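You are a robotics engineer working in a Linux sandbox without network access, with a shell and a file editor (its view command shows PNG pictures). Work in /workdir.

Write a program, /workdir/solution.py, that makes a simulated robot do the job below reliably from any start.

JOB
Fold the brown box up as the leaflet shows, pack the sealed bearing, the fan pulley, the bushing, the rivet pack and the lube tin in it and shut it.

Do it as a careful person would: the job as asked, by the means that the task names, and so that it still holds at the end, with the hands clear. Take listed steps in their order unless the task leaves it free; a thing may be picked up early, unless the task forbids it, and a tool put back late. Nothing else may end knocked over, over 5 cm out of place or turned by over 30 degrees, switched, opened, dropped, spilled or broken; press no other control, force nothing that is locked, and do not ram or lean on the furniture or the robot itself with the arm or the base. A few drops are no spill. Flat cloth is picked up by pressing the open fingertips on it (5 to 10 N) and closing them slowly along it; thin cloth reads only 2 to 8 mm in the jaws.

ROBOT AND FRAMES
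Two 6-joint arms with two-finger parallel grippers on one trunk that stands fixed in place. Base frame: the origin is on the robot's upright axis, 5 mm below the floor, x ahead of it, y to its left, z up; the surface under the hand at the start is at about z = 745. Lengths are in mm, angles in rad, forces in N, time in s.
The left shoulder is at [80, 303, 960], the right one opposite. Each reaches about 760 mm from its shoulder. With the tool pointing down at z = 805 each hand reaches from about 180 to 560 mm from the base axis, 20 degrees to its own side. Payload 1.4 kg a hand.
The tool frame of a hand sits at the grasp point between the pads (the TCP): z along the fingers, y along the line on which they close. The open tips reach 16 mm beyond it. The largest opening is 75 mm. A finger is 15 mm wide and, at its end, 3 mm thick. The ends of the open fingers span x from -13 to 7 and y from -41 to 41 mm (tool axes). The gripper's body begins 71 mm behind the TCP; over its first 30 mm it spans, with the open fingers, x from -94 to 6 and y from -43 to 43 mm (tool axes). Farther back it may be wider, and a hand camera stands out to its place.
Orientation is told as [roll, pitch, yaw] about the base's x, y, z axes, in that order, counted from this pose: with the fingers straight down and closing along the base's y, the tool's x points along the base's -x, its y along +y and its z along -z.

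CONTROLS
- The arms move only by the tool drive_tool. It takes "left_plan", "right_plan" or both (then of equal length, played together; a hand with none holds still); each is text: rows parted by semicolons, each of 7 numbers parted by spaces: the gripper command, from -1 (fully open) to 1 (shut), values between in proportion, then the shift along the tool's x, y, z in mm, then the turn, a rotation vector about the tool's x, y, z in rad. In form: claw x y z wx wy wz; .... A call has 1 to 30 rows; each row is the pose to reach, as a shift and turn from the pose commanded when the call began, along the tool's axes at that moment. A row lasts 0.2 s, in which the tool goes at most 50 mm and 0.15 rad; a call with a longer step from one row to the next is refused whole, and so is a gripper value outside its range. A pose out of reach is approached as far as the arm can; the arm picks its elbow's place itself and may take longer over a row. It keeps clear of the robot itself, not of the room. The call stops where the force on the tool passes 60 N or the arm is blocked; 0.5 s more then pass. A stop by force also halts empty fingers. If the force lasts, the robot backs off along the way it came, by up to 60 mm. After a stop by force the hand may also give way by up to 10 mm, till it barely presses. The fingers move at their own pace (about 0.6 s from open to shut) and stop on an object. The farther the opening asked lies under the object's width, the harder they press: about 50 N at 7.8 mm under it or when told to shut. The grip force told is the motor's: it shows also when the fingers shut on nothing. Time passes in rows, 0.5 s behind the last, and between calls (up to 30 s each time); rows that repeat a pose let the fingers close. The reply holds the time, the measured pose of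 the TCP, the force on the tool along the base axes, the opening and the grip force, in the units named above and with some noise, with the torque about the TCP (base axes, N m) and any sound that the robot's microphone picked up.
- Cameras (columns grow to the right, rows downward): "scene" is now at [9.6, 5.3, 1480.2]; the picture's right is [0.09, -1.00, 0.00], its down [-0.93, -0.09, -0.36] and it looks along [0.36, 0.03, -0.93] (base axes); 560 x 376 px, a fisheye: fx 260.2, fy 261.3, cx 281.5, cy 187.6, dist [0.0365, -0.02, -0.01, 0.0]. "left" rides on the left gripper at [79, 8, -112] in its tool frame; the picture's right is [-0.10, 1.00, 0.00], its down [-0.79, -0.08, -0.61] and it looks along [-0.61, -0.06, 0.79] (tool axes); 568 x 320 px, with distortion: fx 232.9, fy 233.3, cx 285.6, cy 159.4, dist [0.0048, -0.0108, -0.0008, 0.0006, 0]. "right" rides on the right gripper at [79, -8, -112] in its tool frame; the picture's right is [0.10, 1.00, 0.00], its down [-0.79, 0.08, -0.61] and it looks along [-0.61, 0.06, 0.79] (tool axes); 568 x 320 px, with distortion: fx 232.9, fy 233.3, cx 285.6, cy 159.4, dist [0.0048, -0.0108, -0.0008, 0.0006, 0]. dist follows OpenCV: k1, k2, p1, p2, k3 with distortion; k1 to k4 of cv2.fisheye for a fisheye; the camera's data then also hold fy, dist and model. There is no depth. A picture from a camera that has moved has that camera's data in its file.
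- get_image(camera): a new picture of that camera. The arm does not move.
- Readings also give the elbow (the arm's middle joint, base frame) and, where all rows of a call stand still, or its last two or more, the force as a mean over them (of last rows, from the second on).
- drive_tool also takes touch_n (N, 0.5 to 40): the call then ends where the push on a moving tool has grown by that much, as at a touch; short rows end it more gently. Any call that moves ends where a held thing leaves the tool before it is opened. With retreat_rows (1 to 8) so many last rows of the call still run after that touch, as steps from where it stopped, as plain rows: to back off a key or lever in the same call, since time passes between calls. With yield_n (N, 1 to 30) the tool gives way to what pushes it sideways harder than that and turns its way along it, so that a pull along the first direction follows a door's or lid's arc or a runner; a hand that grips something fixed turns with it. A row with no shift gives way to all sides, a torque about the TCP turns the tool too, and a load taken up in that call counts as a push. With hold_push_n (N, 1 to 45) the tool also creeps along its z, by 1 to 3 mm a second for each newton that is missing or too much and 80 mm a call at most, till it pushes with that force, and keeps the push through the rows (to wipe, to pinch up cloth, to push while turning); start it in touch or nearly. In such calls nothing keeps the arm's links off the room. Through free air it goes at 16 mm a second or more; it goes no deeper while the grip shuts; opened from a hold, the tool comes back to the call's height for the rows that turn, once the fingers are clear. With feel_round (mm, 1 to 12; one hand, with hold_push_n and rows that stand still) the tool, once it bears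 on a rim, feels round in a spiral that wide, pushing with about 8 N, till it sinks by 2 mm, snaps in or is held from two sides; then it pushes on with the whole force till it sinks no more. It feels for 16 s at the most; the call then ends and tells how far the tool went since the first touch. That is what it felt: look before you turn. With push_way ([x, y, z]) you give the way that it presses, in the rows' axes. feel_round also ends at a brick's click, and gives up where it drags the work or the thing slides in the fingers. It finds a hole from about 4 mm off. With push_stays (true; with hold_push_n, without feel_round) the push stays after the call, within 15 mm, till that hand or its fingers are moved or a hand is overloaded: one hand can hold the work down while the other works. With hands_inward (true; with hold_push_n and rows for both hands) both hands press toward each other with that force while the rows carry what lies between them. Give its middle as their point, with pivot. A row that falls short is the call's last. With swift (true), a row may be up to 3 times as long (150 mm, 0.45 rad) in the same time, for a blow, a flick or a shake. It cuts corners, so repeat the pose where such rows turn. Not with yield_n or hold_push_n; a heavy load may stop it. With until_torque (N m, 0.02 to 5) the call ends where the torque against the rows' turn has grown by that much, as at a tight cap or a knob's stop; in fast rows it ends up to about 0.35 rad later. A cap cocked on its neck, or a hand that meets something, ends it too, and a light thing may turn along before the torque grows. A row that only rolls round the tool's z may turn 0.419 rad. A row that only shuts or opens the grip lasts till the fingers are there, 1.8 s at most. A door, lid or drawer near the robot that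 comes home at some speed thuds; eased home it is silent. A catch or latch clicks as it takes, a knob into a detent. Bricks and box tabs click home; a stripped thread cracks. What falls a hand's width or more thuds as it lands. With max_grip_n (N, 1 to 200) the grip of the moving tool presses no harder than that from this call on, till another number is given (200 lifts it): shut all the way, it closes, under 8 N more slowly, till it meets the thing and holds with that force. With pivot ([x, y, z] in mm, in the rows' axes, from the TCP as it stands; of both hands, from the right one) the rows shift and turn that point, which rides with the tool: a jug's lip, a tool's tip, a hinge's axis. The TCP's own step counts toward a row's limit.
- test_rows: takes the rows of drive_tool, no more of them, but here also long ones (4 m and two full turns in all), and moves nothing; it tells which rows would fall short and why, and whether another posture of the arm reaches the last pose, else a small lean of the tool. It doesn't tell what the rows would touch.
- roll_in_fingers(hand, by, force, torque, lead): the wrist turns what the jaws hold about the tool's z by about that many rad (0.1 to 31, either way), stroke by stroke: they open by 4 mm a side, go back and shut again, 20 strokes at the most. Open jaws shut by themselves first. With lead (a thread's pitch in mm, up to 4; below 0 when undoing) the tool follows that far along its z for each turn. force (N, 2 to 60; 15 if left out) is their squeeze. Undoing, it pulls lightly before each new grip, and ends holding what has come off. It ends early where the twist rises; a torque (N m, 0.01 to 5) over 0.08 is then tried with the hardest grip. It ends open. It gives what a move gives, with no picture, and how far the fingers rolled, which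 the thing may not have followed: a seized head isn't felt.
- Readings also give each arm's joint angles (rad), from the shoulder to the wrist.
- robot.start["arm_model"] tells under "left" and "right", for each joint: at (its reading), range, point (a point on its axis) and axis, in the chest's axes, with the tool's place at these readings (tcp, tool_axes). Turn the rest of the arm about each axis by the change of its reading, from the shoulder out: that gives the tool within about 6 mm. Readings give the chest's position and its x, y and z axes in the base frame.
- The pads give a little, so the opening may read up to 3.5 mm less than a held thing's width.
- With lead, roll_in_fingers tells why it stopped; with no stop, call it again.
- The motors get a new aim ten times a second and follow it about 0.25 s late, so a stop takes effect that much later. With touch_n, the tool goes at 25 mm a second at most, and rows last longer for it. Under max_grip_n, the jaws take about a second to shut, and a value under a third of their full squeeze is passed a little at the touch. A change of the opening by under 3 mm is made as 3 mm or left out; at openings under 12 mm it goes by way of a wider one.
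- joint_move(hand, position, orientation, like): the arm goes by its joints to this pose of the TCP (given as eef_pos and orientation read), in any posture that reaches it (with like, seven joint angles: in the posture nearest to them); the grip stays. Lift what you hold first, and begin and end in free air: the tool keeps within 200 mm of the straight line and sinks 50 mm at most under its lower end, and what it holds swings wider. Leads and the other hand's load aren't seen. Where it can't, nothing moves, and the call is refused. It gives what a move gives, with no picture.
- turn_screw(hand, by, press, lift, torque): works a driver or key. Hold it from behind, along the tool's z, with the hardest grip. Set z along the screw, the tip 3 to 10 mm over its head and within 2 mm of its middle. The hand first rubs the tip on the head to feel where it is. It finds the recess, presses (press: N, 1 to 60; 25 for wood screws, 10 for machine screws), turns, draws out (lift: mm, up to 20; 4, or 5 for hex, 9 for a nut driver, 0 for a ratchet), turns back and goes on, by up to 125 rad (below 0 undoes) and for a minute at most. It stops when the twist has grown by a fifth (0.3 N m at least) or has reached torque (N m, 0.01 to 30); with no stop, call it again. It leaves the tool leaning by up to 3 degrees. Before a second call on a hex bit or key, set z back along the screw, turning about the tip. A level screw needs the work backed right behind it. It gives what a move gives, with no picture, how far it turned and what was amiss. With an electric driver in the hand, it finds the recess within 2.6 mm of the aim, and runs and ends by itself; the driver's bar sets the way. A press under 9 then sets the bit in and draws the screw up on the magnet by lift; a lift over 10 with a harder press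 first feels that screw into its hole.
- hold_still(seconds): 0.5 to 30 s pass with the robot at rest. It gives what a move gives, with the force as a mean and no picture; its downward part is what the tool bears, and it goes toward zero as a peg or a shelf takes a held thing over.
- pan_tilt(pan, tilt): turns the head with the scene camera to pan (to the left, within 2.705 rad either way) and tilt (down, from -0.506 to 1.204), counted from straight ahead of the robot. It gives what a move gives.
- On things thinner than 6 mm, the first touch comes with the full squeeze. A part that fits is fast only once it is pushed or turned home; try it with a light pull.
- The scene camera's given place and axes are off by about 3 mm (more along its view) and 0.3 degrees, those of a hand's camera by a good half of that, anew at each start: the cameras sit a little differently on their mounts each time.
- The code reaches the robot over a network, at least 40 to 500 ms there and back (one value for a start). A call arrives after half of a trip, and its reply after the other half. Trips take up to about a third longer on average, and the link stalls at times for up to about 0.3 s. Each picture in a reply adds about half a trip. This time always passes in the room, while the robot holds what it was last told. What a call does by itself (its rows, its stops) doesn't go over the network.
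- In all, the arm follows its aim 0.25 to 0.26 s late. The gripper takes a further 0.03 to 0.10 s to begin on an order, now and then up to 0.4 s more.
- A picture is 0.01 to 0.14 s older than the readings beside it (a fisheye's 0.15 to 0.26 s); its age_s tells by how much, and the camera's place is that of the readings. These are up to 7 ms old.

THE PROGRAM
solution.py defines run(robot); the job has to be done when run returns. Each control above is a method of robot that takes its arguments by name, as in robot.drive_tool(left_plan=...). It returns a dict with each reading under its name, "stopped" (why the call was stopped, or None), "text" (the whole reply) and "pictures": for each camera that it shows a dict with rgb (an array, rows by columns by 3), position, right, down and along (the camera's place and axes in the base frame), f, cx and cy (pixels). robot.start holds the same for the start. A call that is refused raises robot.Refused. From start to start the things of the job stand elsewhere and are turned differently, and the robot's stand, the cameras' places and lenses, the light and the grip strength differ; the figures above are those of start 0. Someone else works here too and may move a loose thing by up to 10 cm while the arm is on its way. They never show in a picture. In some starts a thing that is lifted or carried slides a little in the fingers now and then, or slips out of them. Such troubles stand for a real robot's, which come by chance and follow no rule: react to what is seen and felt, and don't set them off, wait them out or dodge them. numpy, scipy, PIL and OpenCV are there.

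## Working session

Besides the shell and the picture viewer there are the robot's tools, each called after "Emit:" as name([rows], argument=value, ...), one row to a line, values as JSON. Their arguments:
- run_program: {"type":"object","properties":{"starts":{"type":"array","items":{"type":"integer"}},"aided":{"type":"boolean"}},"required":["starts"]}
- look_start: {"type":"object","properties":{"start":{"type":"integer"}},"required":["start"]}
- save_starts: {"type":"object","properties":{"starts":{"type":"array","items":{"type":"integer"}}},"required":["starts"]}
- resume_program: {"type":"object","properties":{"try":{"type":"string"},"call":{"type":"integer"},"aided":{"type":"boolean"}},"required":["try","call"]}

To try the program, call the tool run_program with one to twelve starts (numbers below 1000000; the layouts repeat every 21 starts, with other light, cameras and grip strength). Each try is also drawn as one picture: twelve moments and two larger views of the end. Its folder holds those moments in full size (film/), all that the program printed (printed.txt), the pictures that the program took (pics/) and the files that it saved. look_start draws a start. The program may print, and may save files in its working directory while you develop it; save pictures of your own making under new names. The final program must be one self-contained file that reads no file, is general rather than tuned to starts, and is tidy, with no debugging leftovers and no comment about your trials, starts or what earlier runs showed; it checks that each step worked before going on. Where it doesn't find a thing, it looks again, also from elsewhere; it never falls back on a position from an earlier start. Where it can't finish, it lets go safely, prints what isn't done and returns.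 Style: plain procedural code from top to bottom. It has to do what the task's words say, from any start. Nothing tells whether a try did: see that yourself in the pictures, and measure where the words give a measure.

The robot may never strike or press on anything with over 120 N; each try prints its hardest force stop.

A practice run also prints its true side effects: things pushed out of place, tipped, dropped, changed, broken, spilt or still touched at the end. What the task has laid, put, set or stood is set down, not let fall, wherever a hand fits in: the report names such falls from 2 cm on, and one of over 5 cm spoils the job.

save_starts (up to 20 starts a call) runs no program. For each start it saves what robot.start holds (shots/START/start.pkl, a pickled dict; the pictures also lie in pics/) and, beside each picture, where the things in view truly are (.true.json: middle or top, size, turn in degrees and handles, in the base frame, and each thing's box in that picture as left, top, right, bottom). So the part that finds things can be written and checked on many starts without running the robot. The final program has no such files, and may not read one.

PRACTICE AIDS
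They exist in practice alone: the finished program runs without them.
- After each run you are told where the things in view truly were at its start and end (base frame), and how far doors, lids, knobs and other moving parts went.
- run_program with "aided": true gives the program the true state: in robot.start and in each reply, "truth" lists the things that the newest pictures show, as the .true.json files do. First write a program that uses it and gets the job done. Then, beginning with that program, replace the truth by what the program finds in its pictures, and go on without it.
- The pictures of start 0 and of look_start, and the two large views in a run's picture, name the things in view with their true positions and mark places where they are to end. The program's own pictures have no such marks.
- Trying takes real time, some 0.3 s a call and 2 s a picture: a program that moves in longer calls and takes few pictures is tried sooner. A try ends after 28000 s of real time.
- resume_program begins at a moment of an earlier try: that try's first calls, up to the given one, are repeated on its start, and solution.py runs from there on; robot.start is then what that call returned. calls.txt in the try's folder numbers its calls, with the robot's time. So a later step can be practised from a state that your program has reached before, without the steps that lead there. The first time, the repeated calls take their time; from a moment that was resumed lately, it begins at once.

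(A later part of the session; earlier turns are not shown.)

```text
truly, at the end (base frame, mm): brown box middle [519.0, -162.0, 743.0], turned 3.0 degrees; sealed bearing middle [495.0, -454.0, 750.0], turned 105.0 degrees; brown box inside top [519.0, -161.0, 745.0], turned 3.0 degrees; fan pulley middle [370.0, -454.0, 753.0], turned 41.0 degrees; bushing middle [623.0, -454.0, 751.0], turned -35.0 degrees; rivet pack middle [701.0, 183.0, 753.0], turned 90.0 degrees; lube tin middle [411.0, 428.0, 751.0], turned -175.0 degrees; brown box left front ear middle [399.0, -285.0, 743.0], turned to 0.1 degrees (shut 90.0, open 0.0); brown box left side middle [393.0, -168.0, 743.0], turned to 0.1 degrees (shut 90.0, open 0.0); brown box wall top middle [525.0, -305.0, 743.0], turned to -0.0 degrees (shut 90.0, open 0.0); brown box front wall middle [524.0, -278.0, 743.0], turned to 0.1 degrees (shut 90.0, open 0.0); brown box inner wall middle [526.0, -332.0, 743.0], turned to -0.0 degrees (shut 90.0, open 0.0); brown box left back ear middle [388.0, -53.0, 743.0], turned to 0.1 degrees (shut 90.0, open 0.0); brown box left lid wing middle [393.0, 62.0, 743.0], turned to 0.0 degrees (shut 90.0, open 0.0); brown box lid flap middle [503.0, 170.0, 743.0], turned to 0.0 degrees (shut 90.0, open 0.0)
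truly, parts that move: brown box left back ear turns from 90 (shut) to 0 (open) degrees: 0 at the start, 0 to 0.1 on the way, 0.1 at the end; brown box left side turns from 90 (shut) to 0 (open) degrees: 0 at the start, 0 to 1.5 on the way, 0.1 at the end; brown box left lid wing turns from 90 (shut) to 0 (open) degrees: 0 at the start, 0 to 0 on the way, 0 at the end; brown box back wall turns from 90 (shut) to 0 (open) degrees: 0 at the start, 0 to 0 on the way, -0 at the end; brown box lid turns from 90 (shut) to 0 (open) degrees: 0 at the start, 0 to 0 on the way, 0 at the end; brown box left front ear turns from 90 (shut) to 0 (open) degrees: 0 at the start, 0 to 0.1 on the way, 0.1 at the end; brown box front wall turns from 90 (shut) to 0 (open) degrees: -0 at the start, -0 to 0.1 on the way, 0.1 at the end; brown box right back ear turns from 90 (shut) to 0 (open) degrees: 0 at the start, 0 to 0.1 on the way, 0 at the end
Stopped, could not fold the left side. Not done: folding the sides and ears, folding the front wall, folding the back wall and lid, packing the parts, shutting the box.

start 214: the program ran to its end; ended at 2305 s after 942 calls; force stops 0; side effects: spares box on the floor; picture: runs/121_start214/film.png
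truly, at the start (base frame, mm): brown box middle [460.0, -89.0, 745.0], turned 140.0 degrees; sealed bearing middle [485.0, -551.0, 752.0], turned -164.0 degrees; brown box inside top [459.0, -90.0, 746.0], turned 140.0 degrees; fan pulley middle [478.0, -659.0, 755.0], turned 87.0 degrees; bushing middle [379.0, -568.0, 752.0], turned 168.0 degrees; rivet pack middle [430.0, 173.0, 754.0], turned -62.0 degrees; lube tin middle [714.0, 34.0, 753.0], turned 6.0 degrees; brown box right side middle [364.0, -9.0, 745.0], turned to 0.0 degrees (shut 90.0, open 0.0); brown box right back ear middle [290.0, -97.0, 745.0], turned to 0.0 degrees (shut 90.0, open 0.0); brown box lid flap middle [248.0, -344.0, 745.0], turned to 0.0 degrees (shut 90.0, open 0.0); brown box lid middle [316.0, -263.0, 745.0], turned to -0.0 degrees (shut 90.0, open 0.0); brown box left lid wing middle [402.0, -339.0, 745.0], turned to 0.0 degrees (shut 90.0, open 0.0); brown box right front ear middle [439.0, 82.0, 745.0], turned to -0.0 degrees (shut 90.0, open 0.0); brown box right lid wing middle [225.0, -191.0, 745.0], turned to 0.0 degrees (shut 90.0, open 0.0); brown box back wall middle [386.0, -178.0, 745.0], turned to -0.0 degrees (shut 90.0, open 0.0); brown box left back ear middle [483.0, -258.0, 745.0], turned to 0.0 degrees (shut 90.0, open 0.0)
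truly, at the end (base frame, mm): brown box middle [335.0, 233.0, 5.0], turned -37.0 degrees; sealed bearing middle [371.0, 252.0, 15.0], turned -46.0 degrees; fan pulley middle [424.0, 242.0, 17.0], turned -101.0 degrees; rivet pack middle [689.0, 270.0, 754.0], turned -1.0 degrees; lube tin middle [608.0, 67.0, 753.0], turned 7.0 degrees
truly, parts that move: brown box right side turns from 90 (shut) to 0 (open) degrees: 0 at the start, 0 to 146.4 on the way, 88.6 at the end; brown box right back ear turns from 90 (shut) to 0 (open) degrees: 0 at the start, -27.9 to 152.2 on the way, 88.4 at the end; brown box lid flap turns from 90 (shut) to 0 (open) degrees: 0 at the start, 0 to 107 on the way, 60.8 at the end; brown box lid turns from 90 (shut) to 0 (open) degrees: -0 at the start, -0.6 to 22 on the way, 8 at the end; brown box left lid wing turns from 90 (shut) to 0 (open) degrees: 0 at the start, 0 to 165.1 on the way, 98 at the end; brown box right front ear turns from 90 (shut) to 0 (open) degrees: -0 at the start, -27.9 to 139 on the way, 89.6 at the end; brown box right lid wing turns from 90 (shut) to 0 (open) degrees: 0 at the start, 0 to 168.6 on the way, 100.7 at the end; brown box back wall turns from 90 (shut) to 0 (open) degrees: -0 at the start, -1.5 to 90.6 on the way, 40.2 at the end
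pack the bushing: the box does not look as it should
pack the lube tin: not found: sealed bearing, bushing
Stopped, not found: sealed bearing, bushing. Not done: packing the parts, shutting the box.

start 215: the program ran to its end; ended at 1967 s after 989 calls; force stops 0; side effects: none; picture: runs/121_start215/film.png
truly, at the start (base frame, mm): brown box middle [488.0, -5.0, 742.0], turned 25.0 degrees; sealed bearing middle [440.0, -351.0, 749.0], turned 67.0 degrees; brown box inside top [488.0, -3.0, 744.0], turned 25.0 degrees; fan pulley middle [611.0, -279.0, 752.0], turned -5.0 degrees; bushing middle [417.0, -261.0, 749.0], turned 170.0 degrees; rivet pack middle [348.0, 424.0, 752.0], turned -70.0 degrees; lube tin middle [521.0, 423.0, 750.0], turned -58.0 degrees; brown box left lid wing middle [286.0, 154.0, 742.0], turned to 0.0 degrees (shut 90.0, open 0.0); brown box left back ear middle [326.0, 47.0, 742.0], turned to 0.0 degrees (shut 90.0, open 0.0); brown box left side middle [375.0, -58.0, 742.0], turned to 0.0 degrees (shut 90.0, open 0.0); brown box lid middle [393.0, 200.0, 742.0], turned to 0.0 degrees (shut 90.0, open 0.0); brown box left front ear middle [424.0, -164.0, 742.0], turned to -0.0 degrees (shut 90.0, open 0.0); brown box back wall middle [439.0, 100.0, 742.0], turned to -0.0 degrees (shut 90.0, open 0.0); brown box lid flap middle [348.0, 297.0, 742.0], turned to 0.0 degrees (shut 90.0, open 0.0); brown box front wall middle [537.0, -109.0, 742.0], turned to -0.0 degrees (shut 90.0, open 0.0); brown box right lid wing middle [496.0, 252.0, 742.0], turned to 0.0 degrees (shut 90.0, open 0.0)
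truly, at the end (base frame, mm): brown box wall top middle [384.0, -196.0, 791.0], turned to 79.8 degrees (shut 90.0, open 0.0); brown box front wall middle [382.0, -199.0, 766.0], turned to 89.5 degrees (shut 90.0, open 0.0); brown box inner wall middle [385.0, -193.0, 768.0], turned to 99.2 degrees (shut 90.0, open 0.0); brown box left side middle [320.0, -78.0, 766.0], turned to 90.0 degrees (shut 90.0, open 0.0); brown box left lid wing middle [328.0, -77.0, 768.0], turned to 100.2 degrees (shut 90.0, open 0.0); brown box lid middle [417.0, -108.0, 787.0], turned to 93.6 degrees (shut 90.0, open 0.0); brown box right side middle [510.0, -149.0, 766.0], turned to 89.5 degrees (shut 90.0, open 0.0); brown box left back ear middle [376.0, -4.0, 766.0], turned to 89.5 degrees (shut 90.0, open 0.0); brown box back wall middle [447.0, -27.0, 766.0], turned to 88.6 degrees (shut 90.0, open 0.0)
truly, parts that move: brown box left lid wing turns from 90 (shut) to 0 (open) degrees: 0 at the start, 0 to 168.8 on the way, 100.2 at the end; brown box left back ear turns from 90 (shut) to 0 (open) degrees: 0 at the start, -41.9 to 150.5 on the way, 89.5 at the end; brown box left side turns from 90 (shut) to 0 (open) degrees: 0 at the start, 0 to 149.9 on the way, 90 at the end; brown box lid turns from 90 (shut) to 0 (open) degrees: 0 at the start, -0.6 to 93.6 on the way, 93.6 at the end; brown box left front ear turns from 90 (shut) to 0 (open) degrees: -0 at the start, -41.9 to 134.8 on the way, 89.6 at the end; brown box back wall turns from 90 (shut) to 0 (open) degrees: -0 at the start, -0.9 to 90.6 on the way, 88.6 at the end; brown box lid flap turns from 90 (shut) to 0 (open) degrees: 0 at the start, 0 to 112.2 on the way, 86.4 at the end; brown box front wall turns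 from 90 (shut) to 0 (open) degrees: -0 at the start, -0.8 to 90.6 on the way, 89.5 at the end
pack the sealed bearing: a move was cut short: stopped in row 8 (right hand): the held thing left the tool; the commanded pose is now the measured one

start 217: the program ran to its end; ended at 1883 s after 809 calls; force stops 0; side effects: none; picture: runs/121_start217/film.png
truly, at the start (base frame, mm): brown box middle [455.0, -88.0, 734.0], turned -21.0 degrees; sealed bearing middle [279.0, -386.0, 741.0], turned 58.0 degrees; brown box inside top [456.0, -86.0, 736.0], turned -21.0 degrees; fan pulley middle [470.0, -399.0, 743.0], turned 59.0 degrees; bushing middle [198.0, -451.0, 741.0], turned 135.0 degrees; rivet pack middle [345.0, 198.0, 743.0], turned 91.0 degrees; lube tin middle [466.0, 329.0, 742.0], turned 138.0 degrees; brown box left side middle [338.0, -43.0, 734.0], turned to 0.0 degrees (shut 90.0, open 0.0); brown box left back ear middle [380.0, 65.0, 734.0], turned to 0.0 degrees (shut 90.0, open 0.0); brown box inner wall middle [394.0, -246.0, 734.0], turned to 0.0 degrees (shut 90.0, open 0.0); brown box left front ear middle [296.0, -152.0, 734.0], turned to -0.0 degrees (shut 90.0, open 0.0); brown box wall top middle [404.0, -221.0, 734.0], turned to -0.0 degrees (shut 90.0, open 0.0); brown box front wall middle [413.0, -196.0, 734.0], turned to -0.0 degrees (shut 90.0, open 0.0); brown box left lid wing middle [430.0, 168.0, 734.0], turned to 0.0 degrees (shut 90.0, open 0.0); brown box back wall middle [497.0, 20.0, 734.0], turned to -0.0 degrees (shut 90.0, open 0.0); brown box right front ear middle [530.0, -243.0, 734.0], turned to -0.0 degrees (shut 90.0, open 0.0)
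truly, at the end (base frame, mm): brown box inside top [417.0, -113.0, 736.0], turned -21.0 degrees; brown box wall top middle [385.0, -197.0, 782.0], turned to 87.1 degrees (shut 90.0, open 0.0); brown box front wall middle [384.0, -200.0, 758.0], turned to 89.4 degrees (shut 90.0, open 0.0); brown box inner wall middle [387.0, -194.0, 759.0], turned to 92.1 degrees (shut 90.0, open 0.0); brown box left side middle [321.0, -79.0, 758.0], turned to 89.9 degrees (shut 90.0, open 0.0); brown box left lid wing middle [329.0, -77.0, 760.0], turned to 97.1 degrees (shut 90.0, open 0.0); brown box lid middle [419.0, -108.0, 779.0], turned to 94.3 degrees (shut 90.0, open 0.0); brown box right side middle [511.0, -150.0, 758.0], turned to 91.6 degrees (shut 90.0, open 0.0); brown box left back ear middle [377.0, -5.0, 758.0], turned to 89.4 degrees (shut 90.0, open 0.0); brown box back wall middle [449.0, -28.0, 758.0], turned to 87.8 degrees (shut 90.0, open 0.0)
truly, parts that move: brown box left side turns from 90 (shut) to 0 (open) degrees: 0 at the start, 0 to 141.7 on the way, 89.9 at the end; brown box left back ear turns from 90 (shut) to 0 (open) degrees: 0 at the start, -15 to 148.9 on the way, 89.4 at the end; brown box inner wall turns from 90 (shut) to 0 (open) degrees: 0 at the start, 0 to 123.4 on the way, 92.1 at the end; brown box left front ear turns from 90 (shut) to 0 (open) degrees: -0 at the start, -15 to 137.6 on the way, 89.6 at the end; brown box wall top turns from 90 (shut) to 0 (open) degrees: -0 at the start, -2.4 to 88.3 on the way, 87.1 at the end; brown box front wall turns from 90 (shut) to 0 (open) degrees: -0 at the start, -0.2 to 90.6 on the way, 89.4 at the end; brown box left lid wing turns from 90 (shut) to 0 (open) degrees: 0 at the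 start, 0 to 163.5 on the way, 97.1 at the end; brown box back wall turns from 90 (shut) to 0 (open) degrees: -0 at the start, -1 to 90.7 on the way, 87.8 at the end

start 220: the program ran to its end; ended at 1311 s after 524 calls; force stops 0; side effects: none; picture: runs/121_start220/film.png
truly, at the start (base frame, mm): brown box middle [435.0, -360.0, 749.0], turned -17.0 degrees; sealed bearing middle [453.0, -648.0, 755.0], turned 94.0 degrees; brown box inside top [436.0, -358.0, 751.0], turned -17.0 degrees; fan pulley middle [166.0, -566.0, 759.0], turned 131.0 degrees; bushing middle [131.0, -488.0, 756.0], turned -67.0 degrees; rivet pack middle [706.0, -101.0, 758.0], turned 49.0 degrees; lube tin middle [604.0, 75.0, 758.0], turned 180.0 degrees; brown box left front ear middle [281.0, -435.0, 749.0], turned to -0.0 degrees (shut 90.0, open 0.0); brown box inner wall middle [385.0, -522.0, 749.0], turned to 0.0 degrees (shut 90.0, open 0.0); brown box wall top middle [393.0, -497.0, 749.0], turned to -0.0 degrees (shut 90.0, open 0.0); brown box front wall middle [401.0, -470.0, 749.0], turned to -0.0 degrees (shut 90.0, open 0.0); brown box left side middle [315.0, -322.0, 749.0], turned to 0.0 degrees (shut 90.0, open 0.0); brown box right front ear middle [520.0, -509.0, 749.0], turned to -0.0 degrees (shut 90.0, open 0.0)
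truly, at the end (base frame, mm): brown box middle [485.0, -362.0, 749.0], turned 6.0 degrees; sealed bearing middle [453.0, -648.0, 755.0], turned 94.0 degrees; brown box inside top [485.0, -360.0, 751.0], turned 6.0 degrees; fan pulley middle [166.0, -566.0, 759.0], turned 131.0 degrees; bushing middle [131.0, -488.0, 756.0], turned -67.0 degrees; rivet pack middle [713.0, -101.0, 758.0], turned 51.0 degrees; lube tin middle [604.0, 75.0, 758.0], turned 180.0 degrees; brown box left side middle [377.0, -374.0, 772.0], turned to 72.6 degrees (shut 90.0, open 0.0); brown box left back ear middle [393.0, -284.0, 780.0], turned to 91.5 degrees (shut 90.0, open 0.0); brown box left lid wing middle [345.0, -147.0, 749.0], turned to 0.1 degrees (shut 90.0, open 0.0); brown box back wall middle [472.0, -247.0, 749.0], turned to -0.0 degrees (shut 90.0, open 0.0); brown box lid middle [460.0, -137.0, 749.0], turned to 0.0 degrees (shut 90.0, open 0.0); brown box front wall middle [498.0, -477.0, 749.0], turned to -0.0 degrees (shut 90.0, open 0.0); brown box right back ear middle [554.0, -268.0, 777.0], turned to 95.1 degrees (shut 90.0, open 0.0); brown box wall top middle [501.0, -504.0, 749.0], turned to 0.0 degrees (shut 90.0, open 0.0); brown box inner wall middle [504.0, -531.0, 749.0], turned to 0.0 degrees (shut 90.0, open 0.0)
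truly, parts that move: brown box left front ear turns from 90 (shut) to 0 (open) degrees: -0 at the start, -0 to 139.8 on the way, 75.4 at the end; brown box inner wall turns from 90 (shut) to 0 (open) degrees: 0 at the start, 0 to 0.1 on the way, 0 at the end; brown box wall top turns from 90 (shut) to 0 (open) degrees: -0 at the start, -0 to 0.1 on the way, 0 at the end; brown box front wall turns from 90 (shut) to 0 (open) degrees: -0 at the start, -0 to 0.8 on the way, -0 at the end; brown box left side turns from 90 (shut) to 0 (open) degrees: 0 at the start, 0 to 129.2 on the way, 72.6 at the end; brown box right front ear turns from 90 (shut) to 0 (open) degrees: -0 at the start, -9.5 to 137 on the way, 80.5 at the end; brown box left back ear turns from 90 (shut) to 0 (open) degrees: 0 at the start, 0 to 157.5 on the way, 91.5 at the end; brown box back wall turns from 90 (shut) to 0 (open) degrees: -0 at the start, -0.9 to 6.2 on the way, -0 at the end
fold the front wall: the box does not look as it should
fold the front wall: the box does not look as it should
fold the front wall: the box does not look as it should
fold the front wall: the box does not look as it should
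fold the front wall: the box does not look as it should
fold the front wall: the box does not look as it should
fold the front wall: the box does not look as it should
fold the front wall: the box does not look as it should
fold the front wall: the box does not look as it should
fold the front wall: the box does not look as it should
fold the front wall: the box does not look as it should
fold the front wall: the box does not look as it should
fold the front wall: the box does not look as it should
fold the front wall: the box does not look as it should
fold the front wall: the box does not look as it should
fold the front wall: the box does not look as it should
Stopped, could not fold the front wall. Not done: folding the front wall, folding the back wall and lid, packing the parts, shutting the box.

start 227: the program ran to its end; ended at 2161 s after 912 calls; force stops 0; side effects: none; picture: runs/121_start227/film.png
truly, at the start (base frame, mm): brown box middle [438.0, -299.0, 742.0], turned 16.0 degrees; sealed bearing middle [358.0, -518.0, 748.0], turned 142.0 degrees; brown box inside top [438.0, -298.0, 743.0], turned 16.0 degrees; fan pulley middle [461.0, -628.0, 751.0], turned -119.0 degrees; bushing middle [343.0, -665.0, 748.0], turned 103.0 degrees; rivet pack middle [411.0, 143.0, 751.0], turned -78.0 degrees; lube tin middle [651.0, 29.0, 751.0], turned -42.0 degrees; brown box lid flap middle [345.0, 20.0, 742.0], turned to 0.0 degrees (shut 90.0, open 0.0); brown box left lid wing middle [263.0, -111.0, 742.0], turned to 0.0 degrees (shut 90.0, open 0.0); brown box lid middle [375.0, -82.0, 742.0], turned to -0.0 degrees (shut 90.0, open 0.0); brown box left back ear middle [286.0, -224.0, 742.0], turned to 0.0 degrees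 (shut 90.0, open 0.0); brown box right lid wing middle [485.0, -47.0, 742.0], turned to 0.0 degrees (shut 90.0, open 0.0); brown box back wall middle [406.0, -188.0, 742.0], turned to -0.0 degrees (shut 90.0, open 0.0); brown box left front ear middle [351.0, -447.0, 742.0], turned to -0.0 degrees (shut 90.0, open 0.0); brown box right back ear middle [526.0, -153.0, 742.0], turned to 0.0 degrees (shut 90.0, open 0.0); brown box left side middle [318.0, -334.0, 742.0], turned to 0.0 degrees (shut 90.0, open 0.0)
truly, at the end (base frame, mm): brown box wall top middle [386.0, -188.0, 790.0], turned to 86.3 degrees (shut 90.0, open 0.0); brown box front wall middle [385.0, -191.0, 766.0], turned to 89.4 degrees (shut 90.0, open 0.0); brown box inner wall middle [387.0, -185.0, 767.0], turned to 93.0 degrees (shut 90.0, open 0.0); brown box left side middle [326.0, -68.0, 766.0], turned to 90.4 degrees (shut 90.0, open 0.0); brown box left lid wing middle [334.0, -66.0, 768.0], turned to 97.9 degrees (shut 90.0, open 0.0); brown box lid middle [423.0, -100.0, 786.0], turned to 94.6 degrees (shut 90.0, open 0.0); brown box right side middle [513.0, -145.0, 766.0], turned to 90.8 degrees (shut 90.0, open 0.0); brown box left back ear middle [385.0, 4.0, 766.0], turned to 89.4 degrees (shut 90.0, open 0.0); brown box back wall middle [455.0, -21.0, 766.0], turned to 87.5 degrees (shut 90.0, open 0.0)
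truly, parts that move: brown box lid flap turns from 90 (shut) to 0 (open) degrees: 0 at the start, 0 to 108.9 on the way, 84.9 at the end; brown box left lid wing turns from 90 (shut) to 0 (open) degrees: 0 at the start, 0 to 164.4 on the way, 97.9 at the end; brown box lid turns from 90 (shut) to 0 (open) degrees: -0 at the start, -1 to 94.6 on the way, 94.6 at the end; brown box left back ear turns from 90 (shut) to 0 (open) degrees: 0 at the start, -5 to 153 on the way, 89.4 at the end; brown box right lid wing turns from 90 (shut) to 0 (open) degrees: 0 at the start, 0 to 165.3 on the way, 98.3 at the end; brown box back wall turns from 90 (shut) to 0 (open) degrees: -0 at the start, -1.2 to 90.6 on the way, 87.5 at the end; brown box left front ear turns from 90 (shut) to 0 (open) degrees: -0 at the start, -5 to 139.7 on the way, 89.6 at the end; brown box right back ear turns from 90 (shut) to 0 (open) degrees: 0 at the start, -6.5 to 154.9 on the way, 89.5 at the end

start 228: the program ran to its end; ended at 1746 s after 861 calls; force stops 0; side effects: none; picture: runs/121_start228/film.png
truly, at the start (base frame, mm): brown box middle [380.0, -100.0, 742.0], turned 5.0 degrees; sealed bearing middle [631.0, -260.0, 748.0], turned 115.0 degrees; brown box inside top [380.0, -98.0, 743.0], turned 5.0 degrees; fan pulley middle [410.0, -363.0, 751.0], turned 34.0 degrees; bushing middle [295.0, -346.0, 749.0], turned -121.0 degrees; rivet pack middle [462.0, 314.0, 750.0], turned -128.0 degrees; lube tin middle [443.0, 445.0, 750.0], turned -180.0 degrees; brown box front wall middle [390.0, -216.0, 742.0], turned to -0.0 degrees (shut 90.0, open 0.0); brown box left front ear middle [265.0, -228.0, 742.0], turned to -0.0 degrees (shut 90.0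, open 0.0); brown box wall top middle [393.0, -243.0, 742.0], turned to -0.0 degrees (shut 90.0, open 0.0); brown box inner wall middle [395.0, -270.0, 742.0], turned to 0.0 degrees (shut 90.0, open 0.0); brown box left side middle [255.0, -111.0, 742.0], turned to 0.0 degrees (shut 90.0, open 0.0); brown box right front ear middle [515.0, -207.0, 742.0], turned to -0.0 degrees (shut 90.0, open 0.0); brown box right side middle [506.0, -90.0, 742.0], turned to 0.0 degrees (shut 90.0, open 0.0); brown box left back ear middle [246.0, 4.0, 742.0], turned to 0.0 degrees (shut 90.0, open 0.0); brown box back wall middle [371.0, 15.0, 742.0], turned to -0.0 degrees (shut 90.0, open 0.0)
truly, at the end (base frame, mm): brown box wall top middle [394.0, -216.0, 790.0], turned to 79.9 degrees (shut 90.0, open 0.0); brown box front wall middle [393.0, -219.0, 766.0], turned to 89.5 degrees (shut 90.0, open 0.0); brown box inner wall middle [395.0, -213.0, 767.0], turned to 99.1 degrees (shut 90.0, open 0.0); brown box left side middle [329.0, -98.0, 766.0], turned to 90.5 degrees (shut 90.0, open 0.0); brown box left lid wing middle [336.0, -97.0, 769.0], turned to 94.5 degrees (shut 90.0, open 0.0); brown box lid middle [427.0, -127.0, 788.0], turned to 93.5 degrees (shut 90.0, open 0.0); brown box left back ear middle [384.0, -25.0, 766.0], turned to 90.1 degrees (shut 90.0, open 0.0); brown box right side middle [520.0, -168.0, 766.0], turned to 89.6 degrees (shut 90.0, open 0.0); brown box back wall middle [456.0, -46.0, 766.0], turned to 87.6 degrees (shut 90.0, open 0.0)
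truly, parts that move: brown box front wall turns from 90 (shut) to 0 (open) degrees: -0 at the start, -4.1 to 90.5 on the way, 89.5 at the end; brown box left front ear turns from 90 (shut) to 0 (open) degrees: -0 at the start, -7.2 to 141.4 on the way, 89.6 at the end; brown box wall top turns from 90 (shut) to 0 (open) degrees: -0 at the start, -0.9 to 81.5 on the way, 79.9 at the end; brown box inner wall turns from 90 (shut) to 0 (open) degrees: 0 at the start, -0.4 to 120.4 on the way, 99.1 at the end; brown box left side turns from 90 (shut) to 0 (open) degrees: 0 at the start, 0 to 138 on the way, 90.5 at the end; brown box right front ear turns from 90 (shut) to 0 (open) degrees: -0 at the start, -0 to 139.3 on the way, 89.6 at the end; brown box right side turns from 90 (shut) to 0 (open) degrees: 0 at the start, 0 to 127.7 on the way, 89.6 at the end; brown box left back ear turns from 90 (shut) to 0 (open) degrees: 0 at the start, -7.2 to 156.7 on the way, 90.1 at the end

start 229: the program ran to its end; ended at 2064 s after 919 calls; force stops 0; side effects: none; picture: runs/121_start229/film.png
truly, at the start (base frame, mm): brown box middle [439.0, -212.0, 748.0], turned -27.0 degrees; sealed bearing middle [542.0, -434.0, 754.0], turned -27.0 degrees; brown box inside top [440.0, -211.0, 750.0], turned -27.0 degrees; fan pulley middle [381.0, -564.0, 758.0], turned 79.0 degrees; bushing middle [521.0, -621.0, 755.0], turned -33.0 degrees; rivet pack middle [758.0, 159.0, 757.0], turned -114.0 degrees; lube tin middle [445.0, 171.0, 757.0], turned -123.0 degrees; brown box left front ear middle [274.0, -259.0, 748.0], turned to -0.0 degrees (shut 90.0, open 0.0); brown box wall top middle [374.0, -339.0, 748.0], turned to -0.0 degrees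 (shut 90.0, open 0.0); brown box inner wall middle [361.0, -363.0, 748.0], turned to 0.0 degrees (shut 90.0, open 0.0); brown box front wall middle [386.0, -315.0, 748.0], turned to -0.0 degrees (shut 90.0, open 0.0); brown box left back ear middle [380.0, -52.0, 748.0], turned to 0.0 degrees (shut 90.0, open 0.0); brown box left side middle [327.0, -155.0, 748.0], turned to 0.0 degrees (shut 90.0, open 0.0); brown box left lid wing middle [441.0, 45.0, 748.0], turned to 0.0 degrees (shut 90.0, open 0.0); brown box right front ear middle [497.0, -374.0, 748.0], turned to -0.0 degrees (shut 90.0, open 0.0); brown box back wall middle [492.0, -109.0, 748.0], turned to -0.0 degrees (shut 90.0, open 0.0)
truly, at the end (base frame, mm): brown box wall top middle [393.0, -200.0, 797.0], turned to 81.3 degrees (shut 90.0, open 0.0); brown box front wall middle [392.0, -203.0, 772.0], turned to 89.5 degrees (shut 90.0, open 0.0); brown box inner wall middle [395.0, -196.0, 774.0], turned to 97.8 degrees (shut 90.0, open 0.0); brown box left side middle [331.0, -81.0, 772.0], turned to 90.6 degrees (shut 90.0, open 0.0); brown box left lid wing middle [339.0, -81.0, 775.0], turned to 100.3 degrees (shut 90.0, open 0.0); brown box lid middle [427.0, -112.0, 793.0], turned to 92.9 degrees (shut 90.0, open 0.0); brown box right side middle [520.0, -154.0, 772.0], turned to 89.4 degrees (shut 90.0, open 0.0)
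truly, parts that move: brown box left front ear turns from 90 (shut) to 0 (open) degrees: -0 at the start, -12.6 to 139 on the way, 89.6 at the end; brown box wall top turns from 90 (shut) to 0 (open) degrees: -0 at the start, -0.2 to 82.8 on the way, 81.3 at the end; brown box inner wall turns from 90 (shut) to 0 (open) degrees: 0 at the start, 0 to 123.9 on the way, 97.8 at the end; brown box front wall turns from 90 (shut) to 0 (open) degrees: -0 at the start, -1 to 90.7 on the way, 89.5 at the end; brown box left back ear turns from 90 (shut) to 0 (open) degrees: 0 at the start, -12.6 to 156.2 on the way, 90.5 at the end; brown box left side turns from 90 (shut) to 0 (open) degrees: 0 at the start, 0 to 140.5 on the way, 90.6 at the end; brown box left lid wing turns from 90 (shut) to 0 (open) degrees: 0 at the start, 0 to 168.6 on the way, 100.3 at the end; brown box right front ear turns from 90 (shut) to 0 (open) degrees: -0 at the start, -8.8 to 141.6 on the way, 89.6 at the end
pack the lube tin: the jaws did not get the lube tin

start 230: the program ran to its end; ended at 1903 s after 874 calls; force stops 0; side effects: none; picture: runs/121_start230/film.png
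truly, at the start (base frame, mm): brown box middle [446.0, -77.0, 733.0], turned -16.0 degrees; sealed bearing middle [590.0, -348.0, 739.0], turned 0.0 degrees; brown box inside top [447.0, -75.0, 734.0], turned -16.0 degrees; fan pulley middle [488.0, -402.0, 741.0], turned 29.0 degrees; bushing middle [575.0, -461.0, 739.0], turned 166.0 degrees; rivet pack middle [637.0, 283.0, 742.0], turned -73.0 degrees; lube tin middle [743.0, 182.0, 741.0], turned -9.0 degrees; brown box left lid wing middle [397.0, 175.0, 733.0], turned to 0.0 degrees (shut 90.0, open 0.0); brown box inner wall middle [400.0, -240.0, 733.0], turned to 0.0 degrees (shut 90.0, open 0.0); brown box lid flap middle [537.0, 243.0, 733.0], turned to 0.0 degrees (shut 90.0, open 0.0); brown box wall top middle [407.0, -215.0, 733.0], turned to -0.0 degrees (shut 90.0, open 0.0); brown box left front ear middle [293.0, -156.0, 733.0], turned to -0.0 degrees (shut 90.0, open 0.0); brown box front wall middle [414.0, -188.0, 733.0], turned to -0.0 degrees (shut 90.0, open 0.0); brown box lid middle [508.0, 141.0, 733.0], turned to 0.0 degrees (shut 90.0, open 0.0); brown box left back ear middle [357.0, 68.0, 733.0], turned to 0.0 degrees (shut 90.0, open 0.0)
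truly, at the end (base frame, mm): brown box middle [425.0, -96.0, 733.0], turned -23.0 degrees; sealed bearing middle [590.0, -348.0, 739.0], turned 0.0 degrees; brown box inside top [426.0, -95.0, 734.0], turned -23.0 degrees; fan pulley middle [488.0, -402.0, 741.0], turned 29.0 degrees; bushing middle [427.0, -88.0, 742.0], turned 168.0 degrees; rivet pack middle [637.0, 283.0, 742.0], turned -73.0 degrees; lube tin middle [535.0, 222.0, 741.0], turned 65.0 degrees; brown box wall top middle [391.0, -178.0, 781.0], turned to 81.0 degrees (shut 90.0, open 0.0); brown box front wall middle [390.0, -181.0, 757.0], turned to 89.5 degrees (shut 90.0, open 0.0); brown box left lid wing middle [405.0, 96.0, 846.0], turned to 98.4 degrees (shut 90.0, open 0.0); brown box left side middle [332.0, -57.0, 757.0], turned to 90.4 degrees (shut 90.0, open 0.0); brown box lid flap middle [515.0, 114.0, 918.0], turned to 58.6 degrees (shut 90.0, open 0.0); brown box lid middle [496.0, 71.0, 832.0], turned to 10.1 degrees (shut 90.0, open 0.0); brown box left back ear middle [392.0, 15.0, 756.0], turned to 86.8 degrees (shut 90.0, open 0.0); brown box right side middle [518.0, -136.0, 757.0], turned to 91.5 degrees (shut 90.0, open 0.0)
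truly, parts that move: brown box left lid wing turns from 90 (shut) to 0 (open) degrees: 0 at the start, 0 to 165.8 on the way, 98.4 at the end; brown box inner wall turns from 90 (shut) to 0 (open) degrees: 0 at the start, -0.5 to 123 on the way, 98 at the end; brown box lid flap turns from 90 (shut) to 0 (open) degrees: 0 at the start, 0 to 101.5 on the way, 58.6 at the end; brown box wall top turns from 90 (shut) to 0 (open) degrees: -0 at the start, -0.1 to 82.6 on the way, 81 at the end; brown box left front ear turns from 90 (shut) to 0 (open) degrees: -0 at the start, -0 to 137.9 on the way, 89.6 at the end; brown box front wall turns from 90 (shut) to 0 (open) degrees: -0 at the start, -0.1 to 91.6 on the way, 89.5 at the end; brown box lid turns from 90 (shut) to 0 (open) degrees: 0 at the start, -0.6 to 25.1 on the way, 10.1 at the end; brown box left back ear turns from 90 (shut) to 0 (open) degrees: 0 at the start, -14.8 to 147.2 on the way, 86.8 at the end
fold the left wing: a pose is out of the left arm's reach
pack the lube tin: a move was cut short: stopped in row 9 (left hand): the held thing left the tool; the commanded pose is now the measured one
pack the lube tin: a move was cut short: stopped in row 9 (left hand): the held thing left the tool; the commanded pose is now the measured one
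Stopped, not found: lube tin. Not done: packing the parts, shutting the box.
```

```bash
cd /workdir; ls runs/121_start214 runs/121_start214/film; ls runs/121_start214/pics | wc -l; ls runs/121_start214/pics | tail -5; sed -n '60,66p' runs/121_start213/calls.txt | cut -c1-300; cat mont.py; cat runs/121_start214/pics/$(ls runs/121_start214/pics | grep json | tail -1) | head -c 600
```

```text
runs/121_start214:
calls.txt
film
film.png
pics
printed.txt
solution.py

runs/121_start214/film:
00_0s.png
01_764s.png
02_1031s.png
03_1344s.png
04_1585s.png
05_1731s.png
06_1805s.png
07_1960s.png
08_2109s.png
09_2162s.png
10_2233s.png
11_2305s.png
606
972_right.png
974_left.json
974_left.png
976_right.json
976_right.png
60 140.5 s drive_tool
61 141.4 s drive_tool
62 142.3 s drive_tool
63 143.3 s drive_tool
64 144.2 s drive_tool
65 145.1 s drive_tool
66 146.9 s drive_tool
import sys,cv2,glob,numpy as np
d=sys.argv[1]
if not d.startswith('runs'): d=sorted(glob.glob(f'runs/{d}*'))[-1]
sel=sys.argv[2:]; fs=sorted(glob.glob(d+'/pics/*.png'),key=lambda f:int(f.split('/')[-1].split('_')[0]))
if sel and ':' in sel[0]:
    a=[int(v) if v else None for v in sel[0].split(':')]
    fs=[f for f in fs if len(sel)<2 or sel[1] in f.split('/')[-1]][slice(*a)]
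elif sel: fs=[f for f in fs if str(int(f.split('/')[-1].split('_')[0])) in sel]
ims=[]
for f in fs:
    im=cv2.imread(f)
    im=cv2.resize(im[70:250,120:440],(568,320),interpolation=cv2.INTER_CUBIC) if 'scene' in f else im[::-1,::-1].copy()
    cv2.putText(im,f.split('/')[-1][:-4],(4,16),0,.5,(0,255,255),1); ims.append(im)
n=3 if len(ims)>4 else 2
while len(ims)%n: ims.append(ims[0]*0)
cv2.imwrite('v/a.png',np.vstack([np.hstack(ims[i:i+n]) for i in range(0,len(ims),n)]))
{"position": [400.7, -406.0, 942.3], "right": [-0.8864, 0.4361, -0.1554], "down": [0.046, 0.417, 0.9078], "along": [0.4607, 0.7974, -0.3897], "f": 232.9, "cx": 285.6, "cy": 159.4, "fy": 233.3, "dist": [0.0048, -0.0108, -0.0008, 0.0006, 0], "model": "radial", "age_s": 0.037}
```

View /workdir/runs/121_start214/film.png

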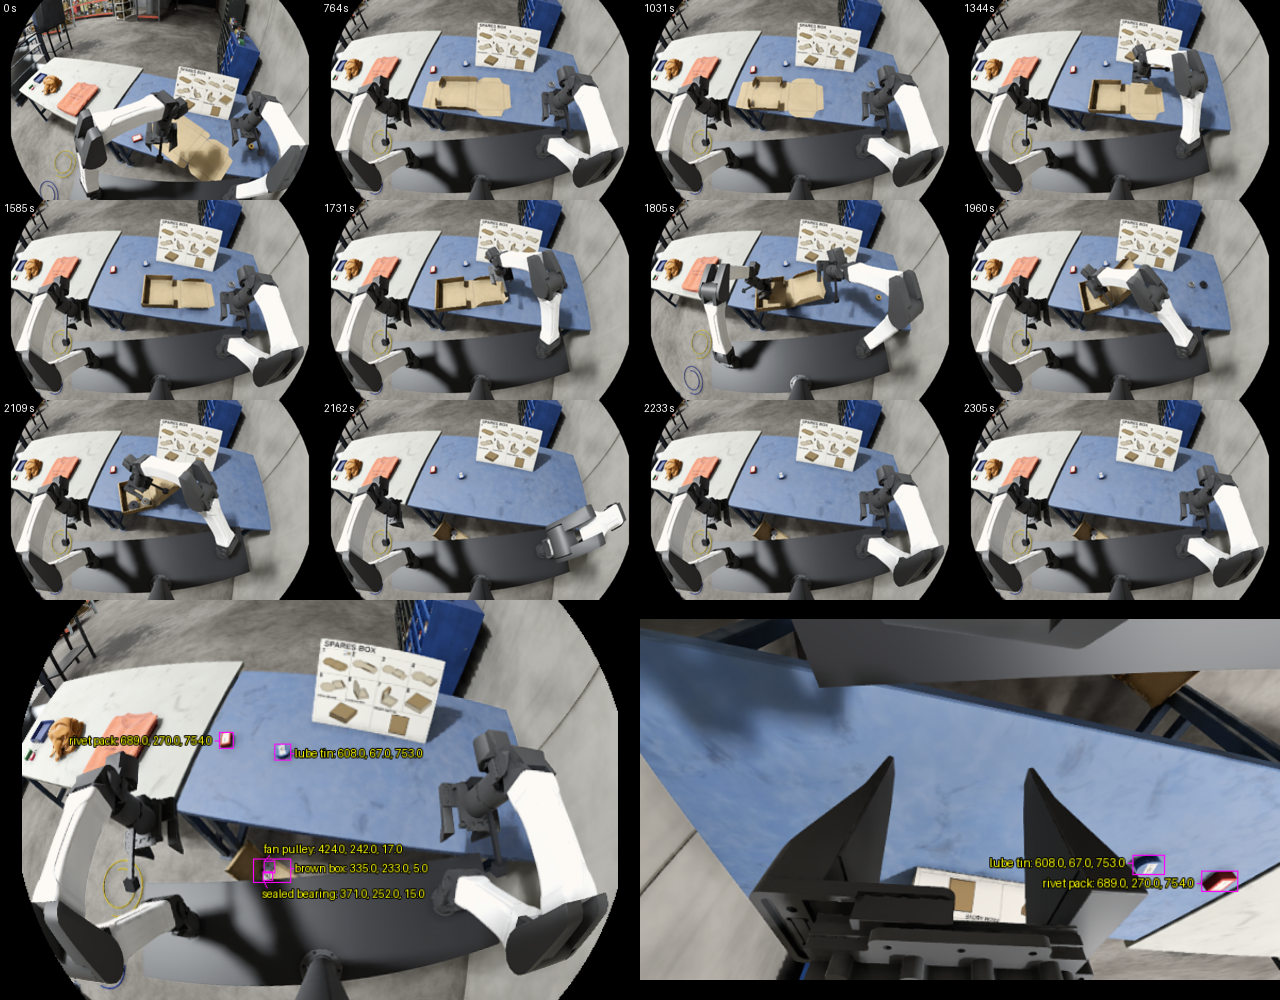

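```bash
cd /workdir && awk '$2>1900 && $2<2170' runs/121_start214/calls.txt | awk '{printf "%s:%d%s ", $1,$2,($4=="drive_tool"?"":substr($4,1,3))}'; echo; ls runs/121_start214/pics/*.png | sed 's/.*\///; s/.png//' | sort -n | awk -F_ '$1>770 && $1<930' | tr '\n' ' '
```

```text
774:1900get 775:1902 776:1905 777:1907 778:1909 779:1911 780:1915 781:1915get 782:1916get 783:1916get 784:1929 785:1929get 786:1931 787:1933 788:1935 789:1935get 790:1936 791:1938 792:1939 793:1941 794:1943 795:1950 796:1957 797:1959 798:1959get 799:1960get 800:1962 801:1964 802:1966 803:1971 804:1971get 805:1972get 806:1972get 807:1986 808:1986get 809:1989 810:1990 811:1992 812:1992get 813:1994 814:1995 815:1997 816:1999 817:2001 818:2008 819:2015 820:2020 821:2021get 822:2021get 823:2024 824:2026 825:2028 826:2030 827:2032 828:2034 829:2036 830:2039 831:2039get 832:2039get 833:2041get 834:2046 835:2046get 836:2047get 837:2047get 838:2063 839:2063get 840:2066 841:2067 842:2069 843:2069get 844:2071 845:2072 846:2074 847:2076 848:2078 849:2085 850:2092 851:2097 852:2097get 853:2098get 854:2100 855:2102 856:2104 857:2106 858:2109 859:2109get 860:2109get 861:2111get 862:2116 863:2116get 864:2116get 865:2117get 866:2129 867:2129get 868:2134 869:2141 870:2146 871:2146get 872:2147get 873:2147get 874:2152get 875:2155 876:2155get 877:2157 878:2161 879:2161get 880:2165 881:2166get 
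774_scene 775_right 783_scene 784_right 788_scene 789_left 790_right 794_scene 795_right 804_scene 805_left 806_right 808_scene 809_left 816_scene 817_left 818_right 820_right 824_right 833_scene 834_right 839_scene 840_left 841_right 843_right 847_right 856_scene 857_right 866_scene 867_right 868_right 870_scene 871_left 872_right 874_right 878_right 887_scene 888_right 894_scene 895_right 896_right 898_scene 899_left 900_right 902_left 906_scene 907_left 908_right 909_scene 911_scene 914_scene 916_left 918_right 921_left 924_right 927_left 
```

```bash
cd /workdir && ./py mont.py 121_start214 816 833 839 856 866 870 887 894 898 888 895 906
```

```text
(no output)
```

View /workdir/v/a.png

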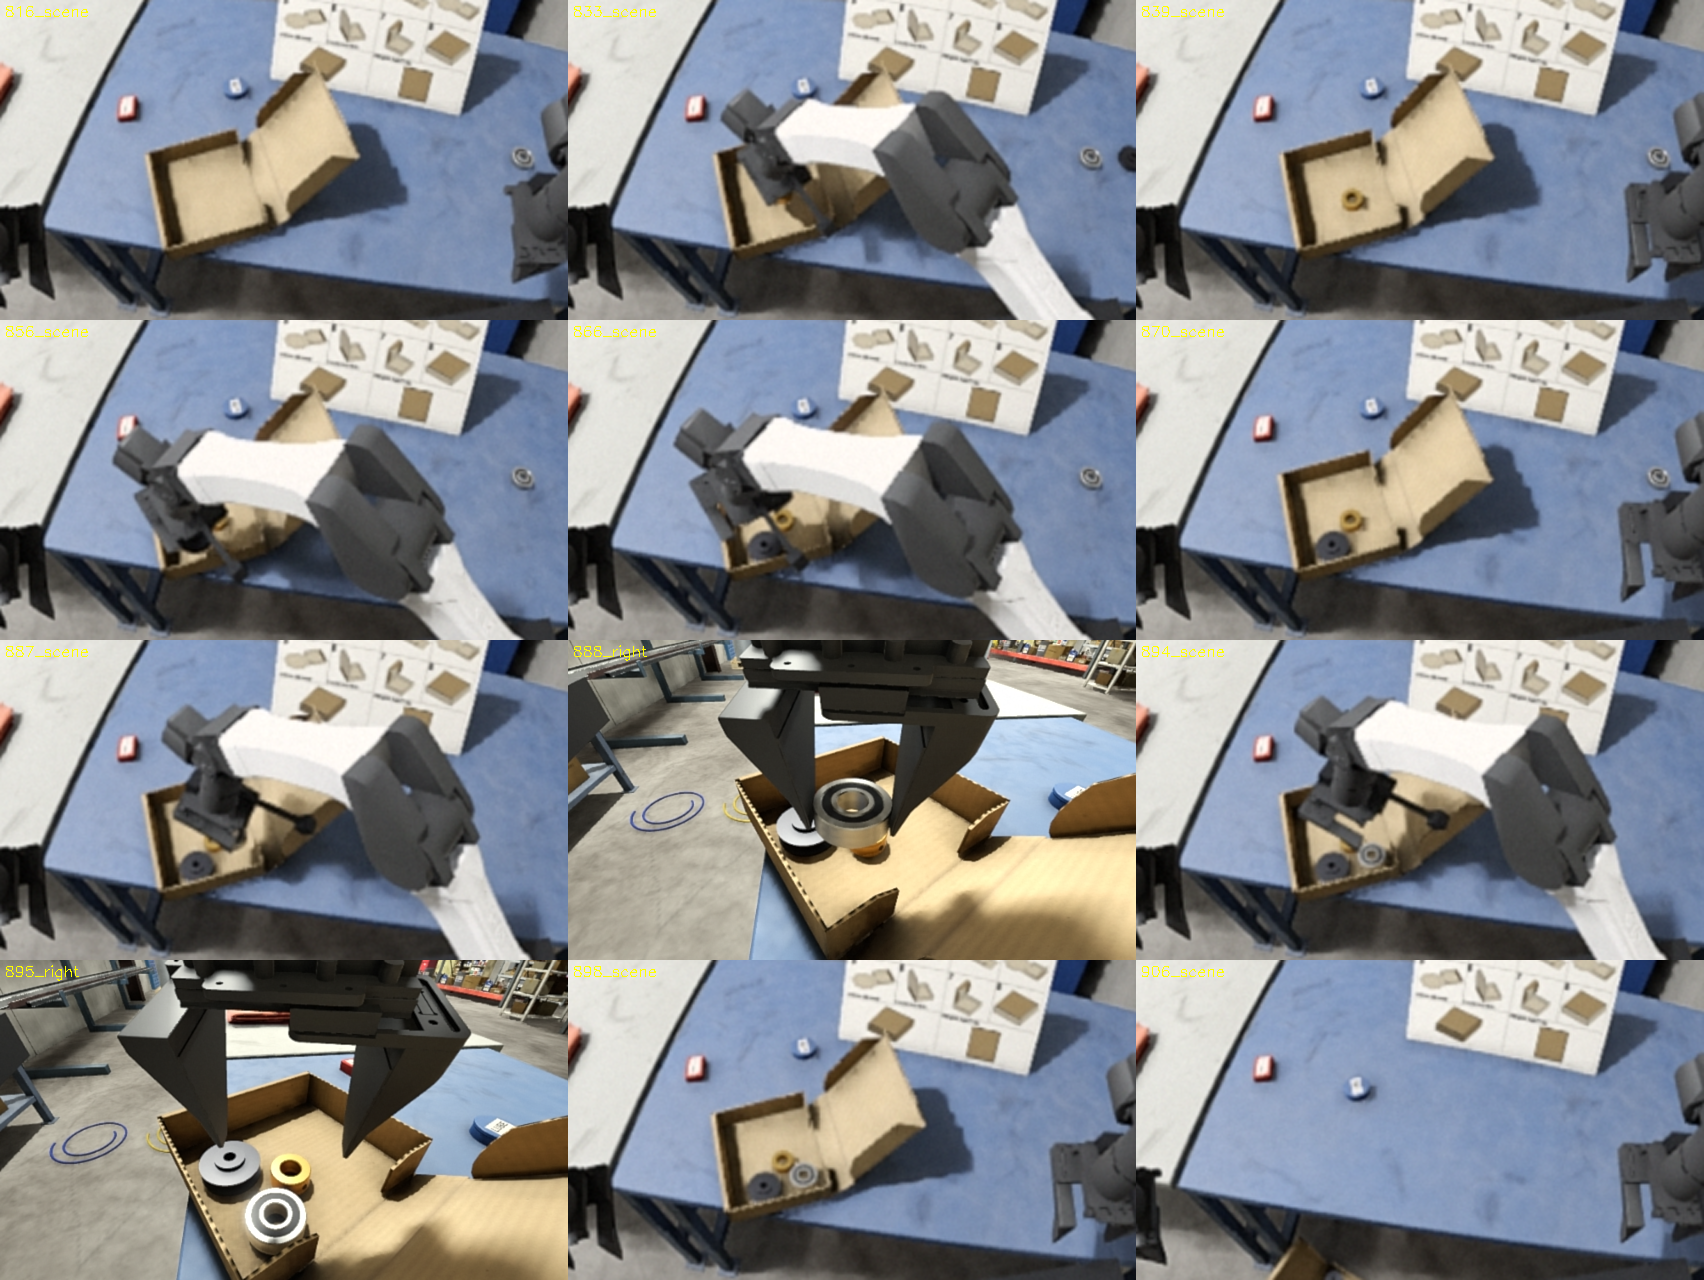

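```bash
cd /workdir && sed -n '/^def hook_point/,/^def take_stock/p' src/h_carry.py; sed -n '/^def nearest_arm/,/^def look_for/p' src/h_carry.py; cat runs/121_start214/pics/902_left.json; ./py mont.py 121_start214 902 907; grep -h -A4 "^drag" runs/120_start88/log.txt | cut -c1-150
```

```text
def hook_point(part, arm, option, share, press):
    """The shut fingertips stand behind a part, or on it, and have drawn it by this share of the option's length."""
    length, heading, tilt, roll, on_top = option
    R, way = hand_axes(unit(cross(EZ, part.centre - arm.shoulder)), tilt) @ turn(EZ, roll), blend(EX, EY, heading)
    start = part.size[2] * EZ if on_top else 5 * EZ - (rim_distance(part, heading) + 12 + 8 * np.cos(tilt)) * way
    return place(base_of(part) + start + share * length * way, R, vec(0, 0, 16) - np.sign(R[2]) * [6, 3, 0], 0.0,
                 press * (on_top * ((share > 0) * way - 1.7 * EZ) - EZ))


def plan_drag(part):
    """The arm and the option for drawing a part to a handier distance, or None."""
    arm, obstacles = nearest_arm(part), card_blocks() + part_blocks(part.name) + fixed_blocks()
    room = min(part.size[0] / 2 + 10, distance(base_of(part), obstacles) + 5)

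    def keys(*option):
        return [shifted(hook_point(part, arm, option, 0, 0), 55 * EZ)] \
            + [hook_point(part, arm, option, share, 3) for share in (0, 1)]

    def cost(length, heading, tilt=0, roll=0, on_top=0):
        gain = awkwardness(arm, part.centre) - awkwardness(arm, part.centre + length * blend(EX, EY, heading))
        return (120 - gain) / 200 + abs(tilt) / 2 + abs(roll) / 8 + 0.6 * on_top

    options = []
    for length, heading in product((45, 80, 120), HEADINGS):
        way = base_of(part) + np.linspace(15, length - 10, 5)[:, None] * blend(EX, EY, heading)
        if cost(length, heading) < 0.5 and distance(way, obstacles).min() > room \
                and off_table(way[-1]) < -50 and not in_box(part.centre):
            options += product([length], [heading], vec(-20, 10, 30, 42, 50, 57, 64, 70) * DEG,
                               vec(-100, -75, -45, 0, 45, 75, 100) * DEG, (0, 1))
    found = options and ranked(options, keys, cost, [arm], part_blocks(part.name))
    return found[0][1:] if found else None


def drag(part, arm, option):
    """Hook a part that the jaws cannot take, and draw it along as planned."""
    travel(arm, shifted(hook_point(part, arm, option, 0, 0), 55 * EZ))
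    part = confirm(arm, part, part)
    above, down, *drawn, eased = (hook_point(part, arm, option, *stage)
                                  for stage in ((0, 0), (0, 5), (0.1, 4), (1, 4), (0.9, 0)))
    move(arm, above, down, step=7, hold=1, max_grip_n=20)
    show(arm, "hook", arm.aim[3][3:])  # DEV
    move(arm, *drawn, eased, shifted(eased, 55 * EZ), step=7)
    part.centre = part.centre + (option[0] - 12) * blend(EX, EY, option[1])
    rest(arm)


def make_room(needed):
    """Put the loose parts that lie in these blocks aside; returns whether that could be done."""
    x = world.x.copy()
    x[POSE], x[CREASES] = world.work_pose, 0
    work_place = [block(point, (0, 0, 0)) for point in card_points(x, SLAB_POINTS[::4], SLAB_PANEL[::4])] + needed
    for name in loose_parts():
        part = world.parts[name]
        if distance(base_of(part) + 5 * EZ, needed) < part.size[0] / 2:
            plan = plan_transfer(part, spots_on_table(
                part, lambda bases: np.maximum(130 - distance(bases, work_place), 0) / 100
                + norm(bases - part.centre) / 600, needed))
            if not plan:
                world.unmovable.add(name)
                return False
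            log("park", name, plan[0].hand[0], vec(*plan[1]), vec(*plan[2]))  # DEV
            transfer(part, *plan)
    return True


def take_stock(check_contents=False):
def nearest_arm(part):
    return min(world.arms, key=lambda arm: norm(part.centre - arm.shoulder))


def awkwardness(arm, points):
    """How far these points are from the distance at which an arm works best."""
    return np.abs(norm((points - arm.shoulder)[..., :2]) - 425)


def spots_on_table(part, cost_of, avoid=()):
    """The best free places on the table that the arm nearest to a part gets to."""
    bases = level_grid(vec(450, 0, table_height()), vec(330, 750), 25).reshape(-1, 3)
    awkward = awkwardness(nearest_arm(part), bases)
    cards = [block(point * [1, 1, 0] + table_height() * EZ, (0, 0, 0))
             for point in card_points(world.x, SLAB_POINTS[::4], SLAB_PANEL[::4])]
    room = distance(bases, cards + card_blocks() + part_blocks(part.name) + fixed_blocks() + list(avoid))
    costs = cost_of(bases) + np.maximum(100 - room, 0) / 100 + np.maximum(awkward - 80, 0) / 200
    costs[(room < 55) | (awkward > 200) | (off_table(bases) > -60) | (distance(bases, world.walls) < 90)] = np.inf
    spots = []
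    while len(spots) < 400 and np.isfinite(costs.min()):
        spots += [(bases[costs.argmin()], heading, costs.min()) for heading in HEADINGS[::2]]
        costs[norm(bases - spots[-1][0]) < 40] = np.inf
    return [(base, heading, cost - spots[0][2]) for base, heading, cost in spots]


def look_for(arm, part, reach):
{"position": [670.7, 127.7, 937.2], "right": [0.364, -0.5198, 0.7729], "down": [-0.8993, -0.4121, 0.1464], "along": [0.2424, -0.7484, -0.6174], "f": 232.9, "cx": 285.6, "cy": 159.4, "fy": 233.3, "dist": [0.0048, -0.0108, -0.0008, 0.0006, 0], "model": "radial", "age_s": 0.037}drag lube tin l [120. 1.8 1. 0.8 1. ]
see lube tin 0.39 [-5. 7.] 50.0 err [-2. 0.]
 hook tip -237,93,18 F 0,0,11 
saw lube tin [691. 150.] 0.69
## 957 pack the lube tin t1984
drag lube tin l [80. 3.7 0.7 1.3 1. ]
see lube tin 0.43 [-1. 6.] 50.0 err [0. -3.]
 hook tip -241,-34,17 F -3,1,10 
## 965 pack the lube tin t2008
pack lube tin l [631.1 122. 744.2 1.6 0.6] [515.7 36.8 747.2 1. 0.6]
--
drag rivet pack l [120. 2.9 0.7 -1.7 0. ]
see rivet pack 0.77 [-2. 1.5] 37.0 err [2. -8.]
 hook tip -280,-55,7 F -2,1,5 
## 1004 pack the rivet pack t2085
pack rivet pack l [572. 227.5 744.2 1.6 0.3] [498.8 114.4 747.2 0.3 0.3]
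```

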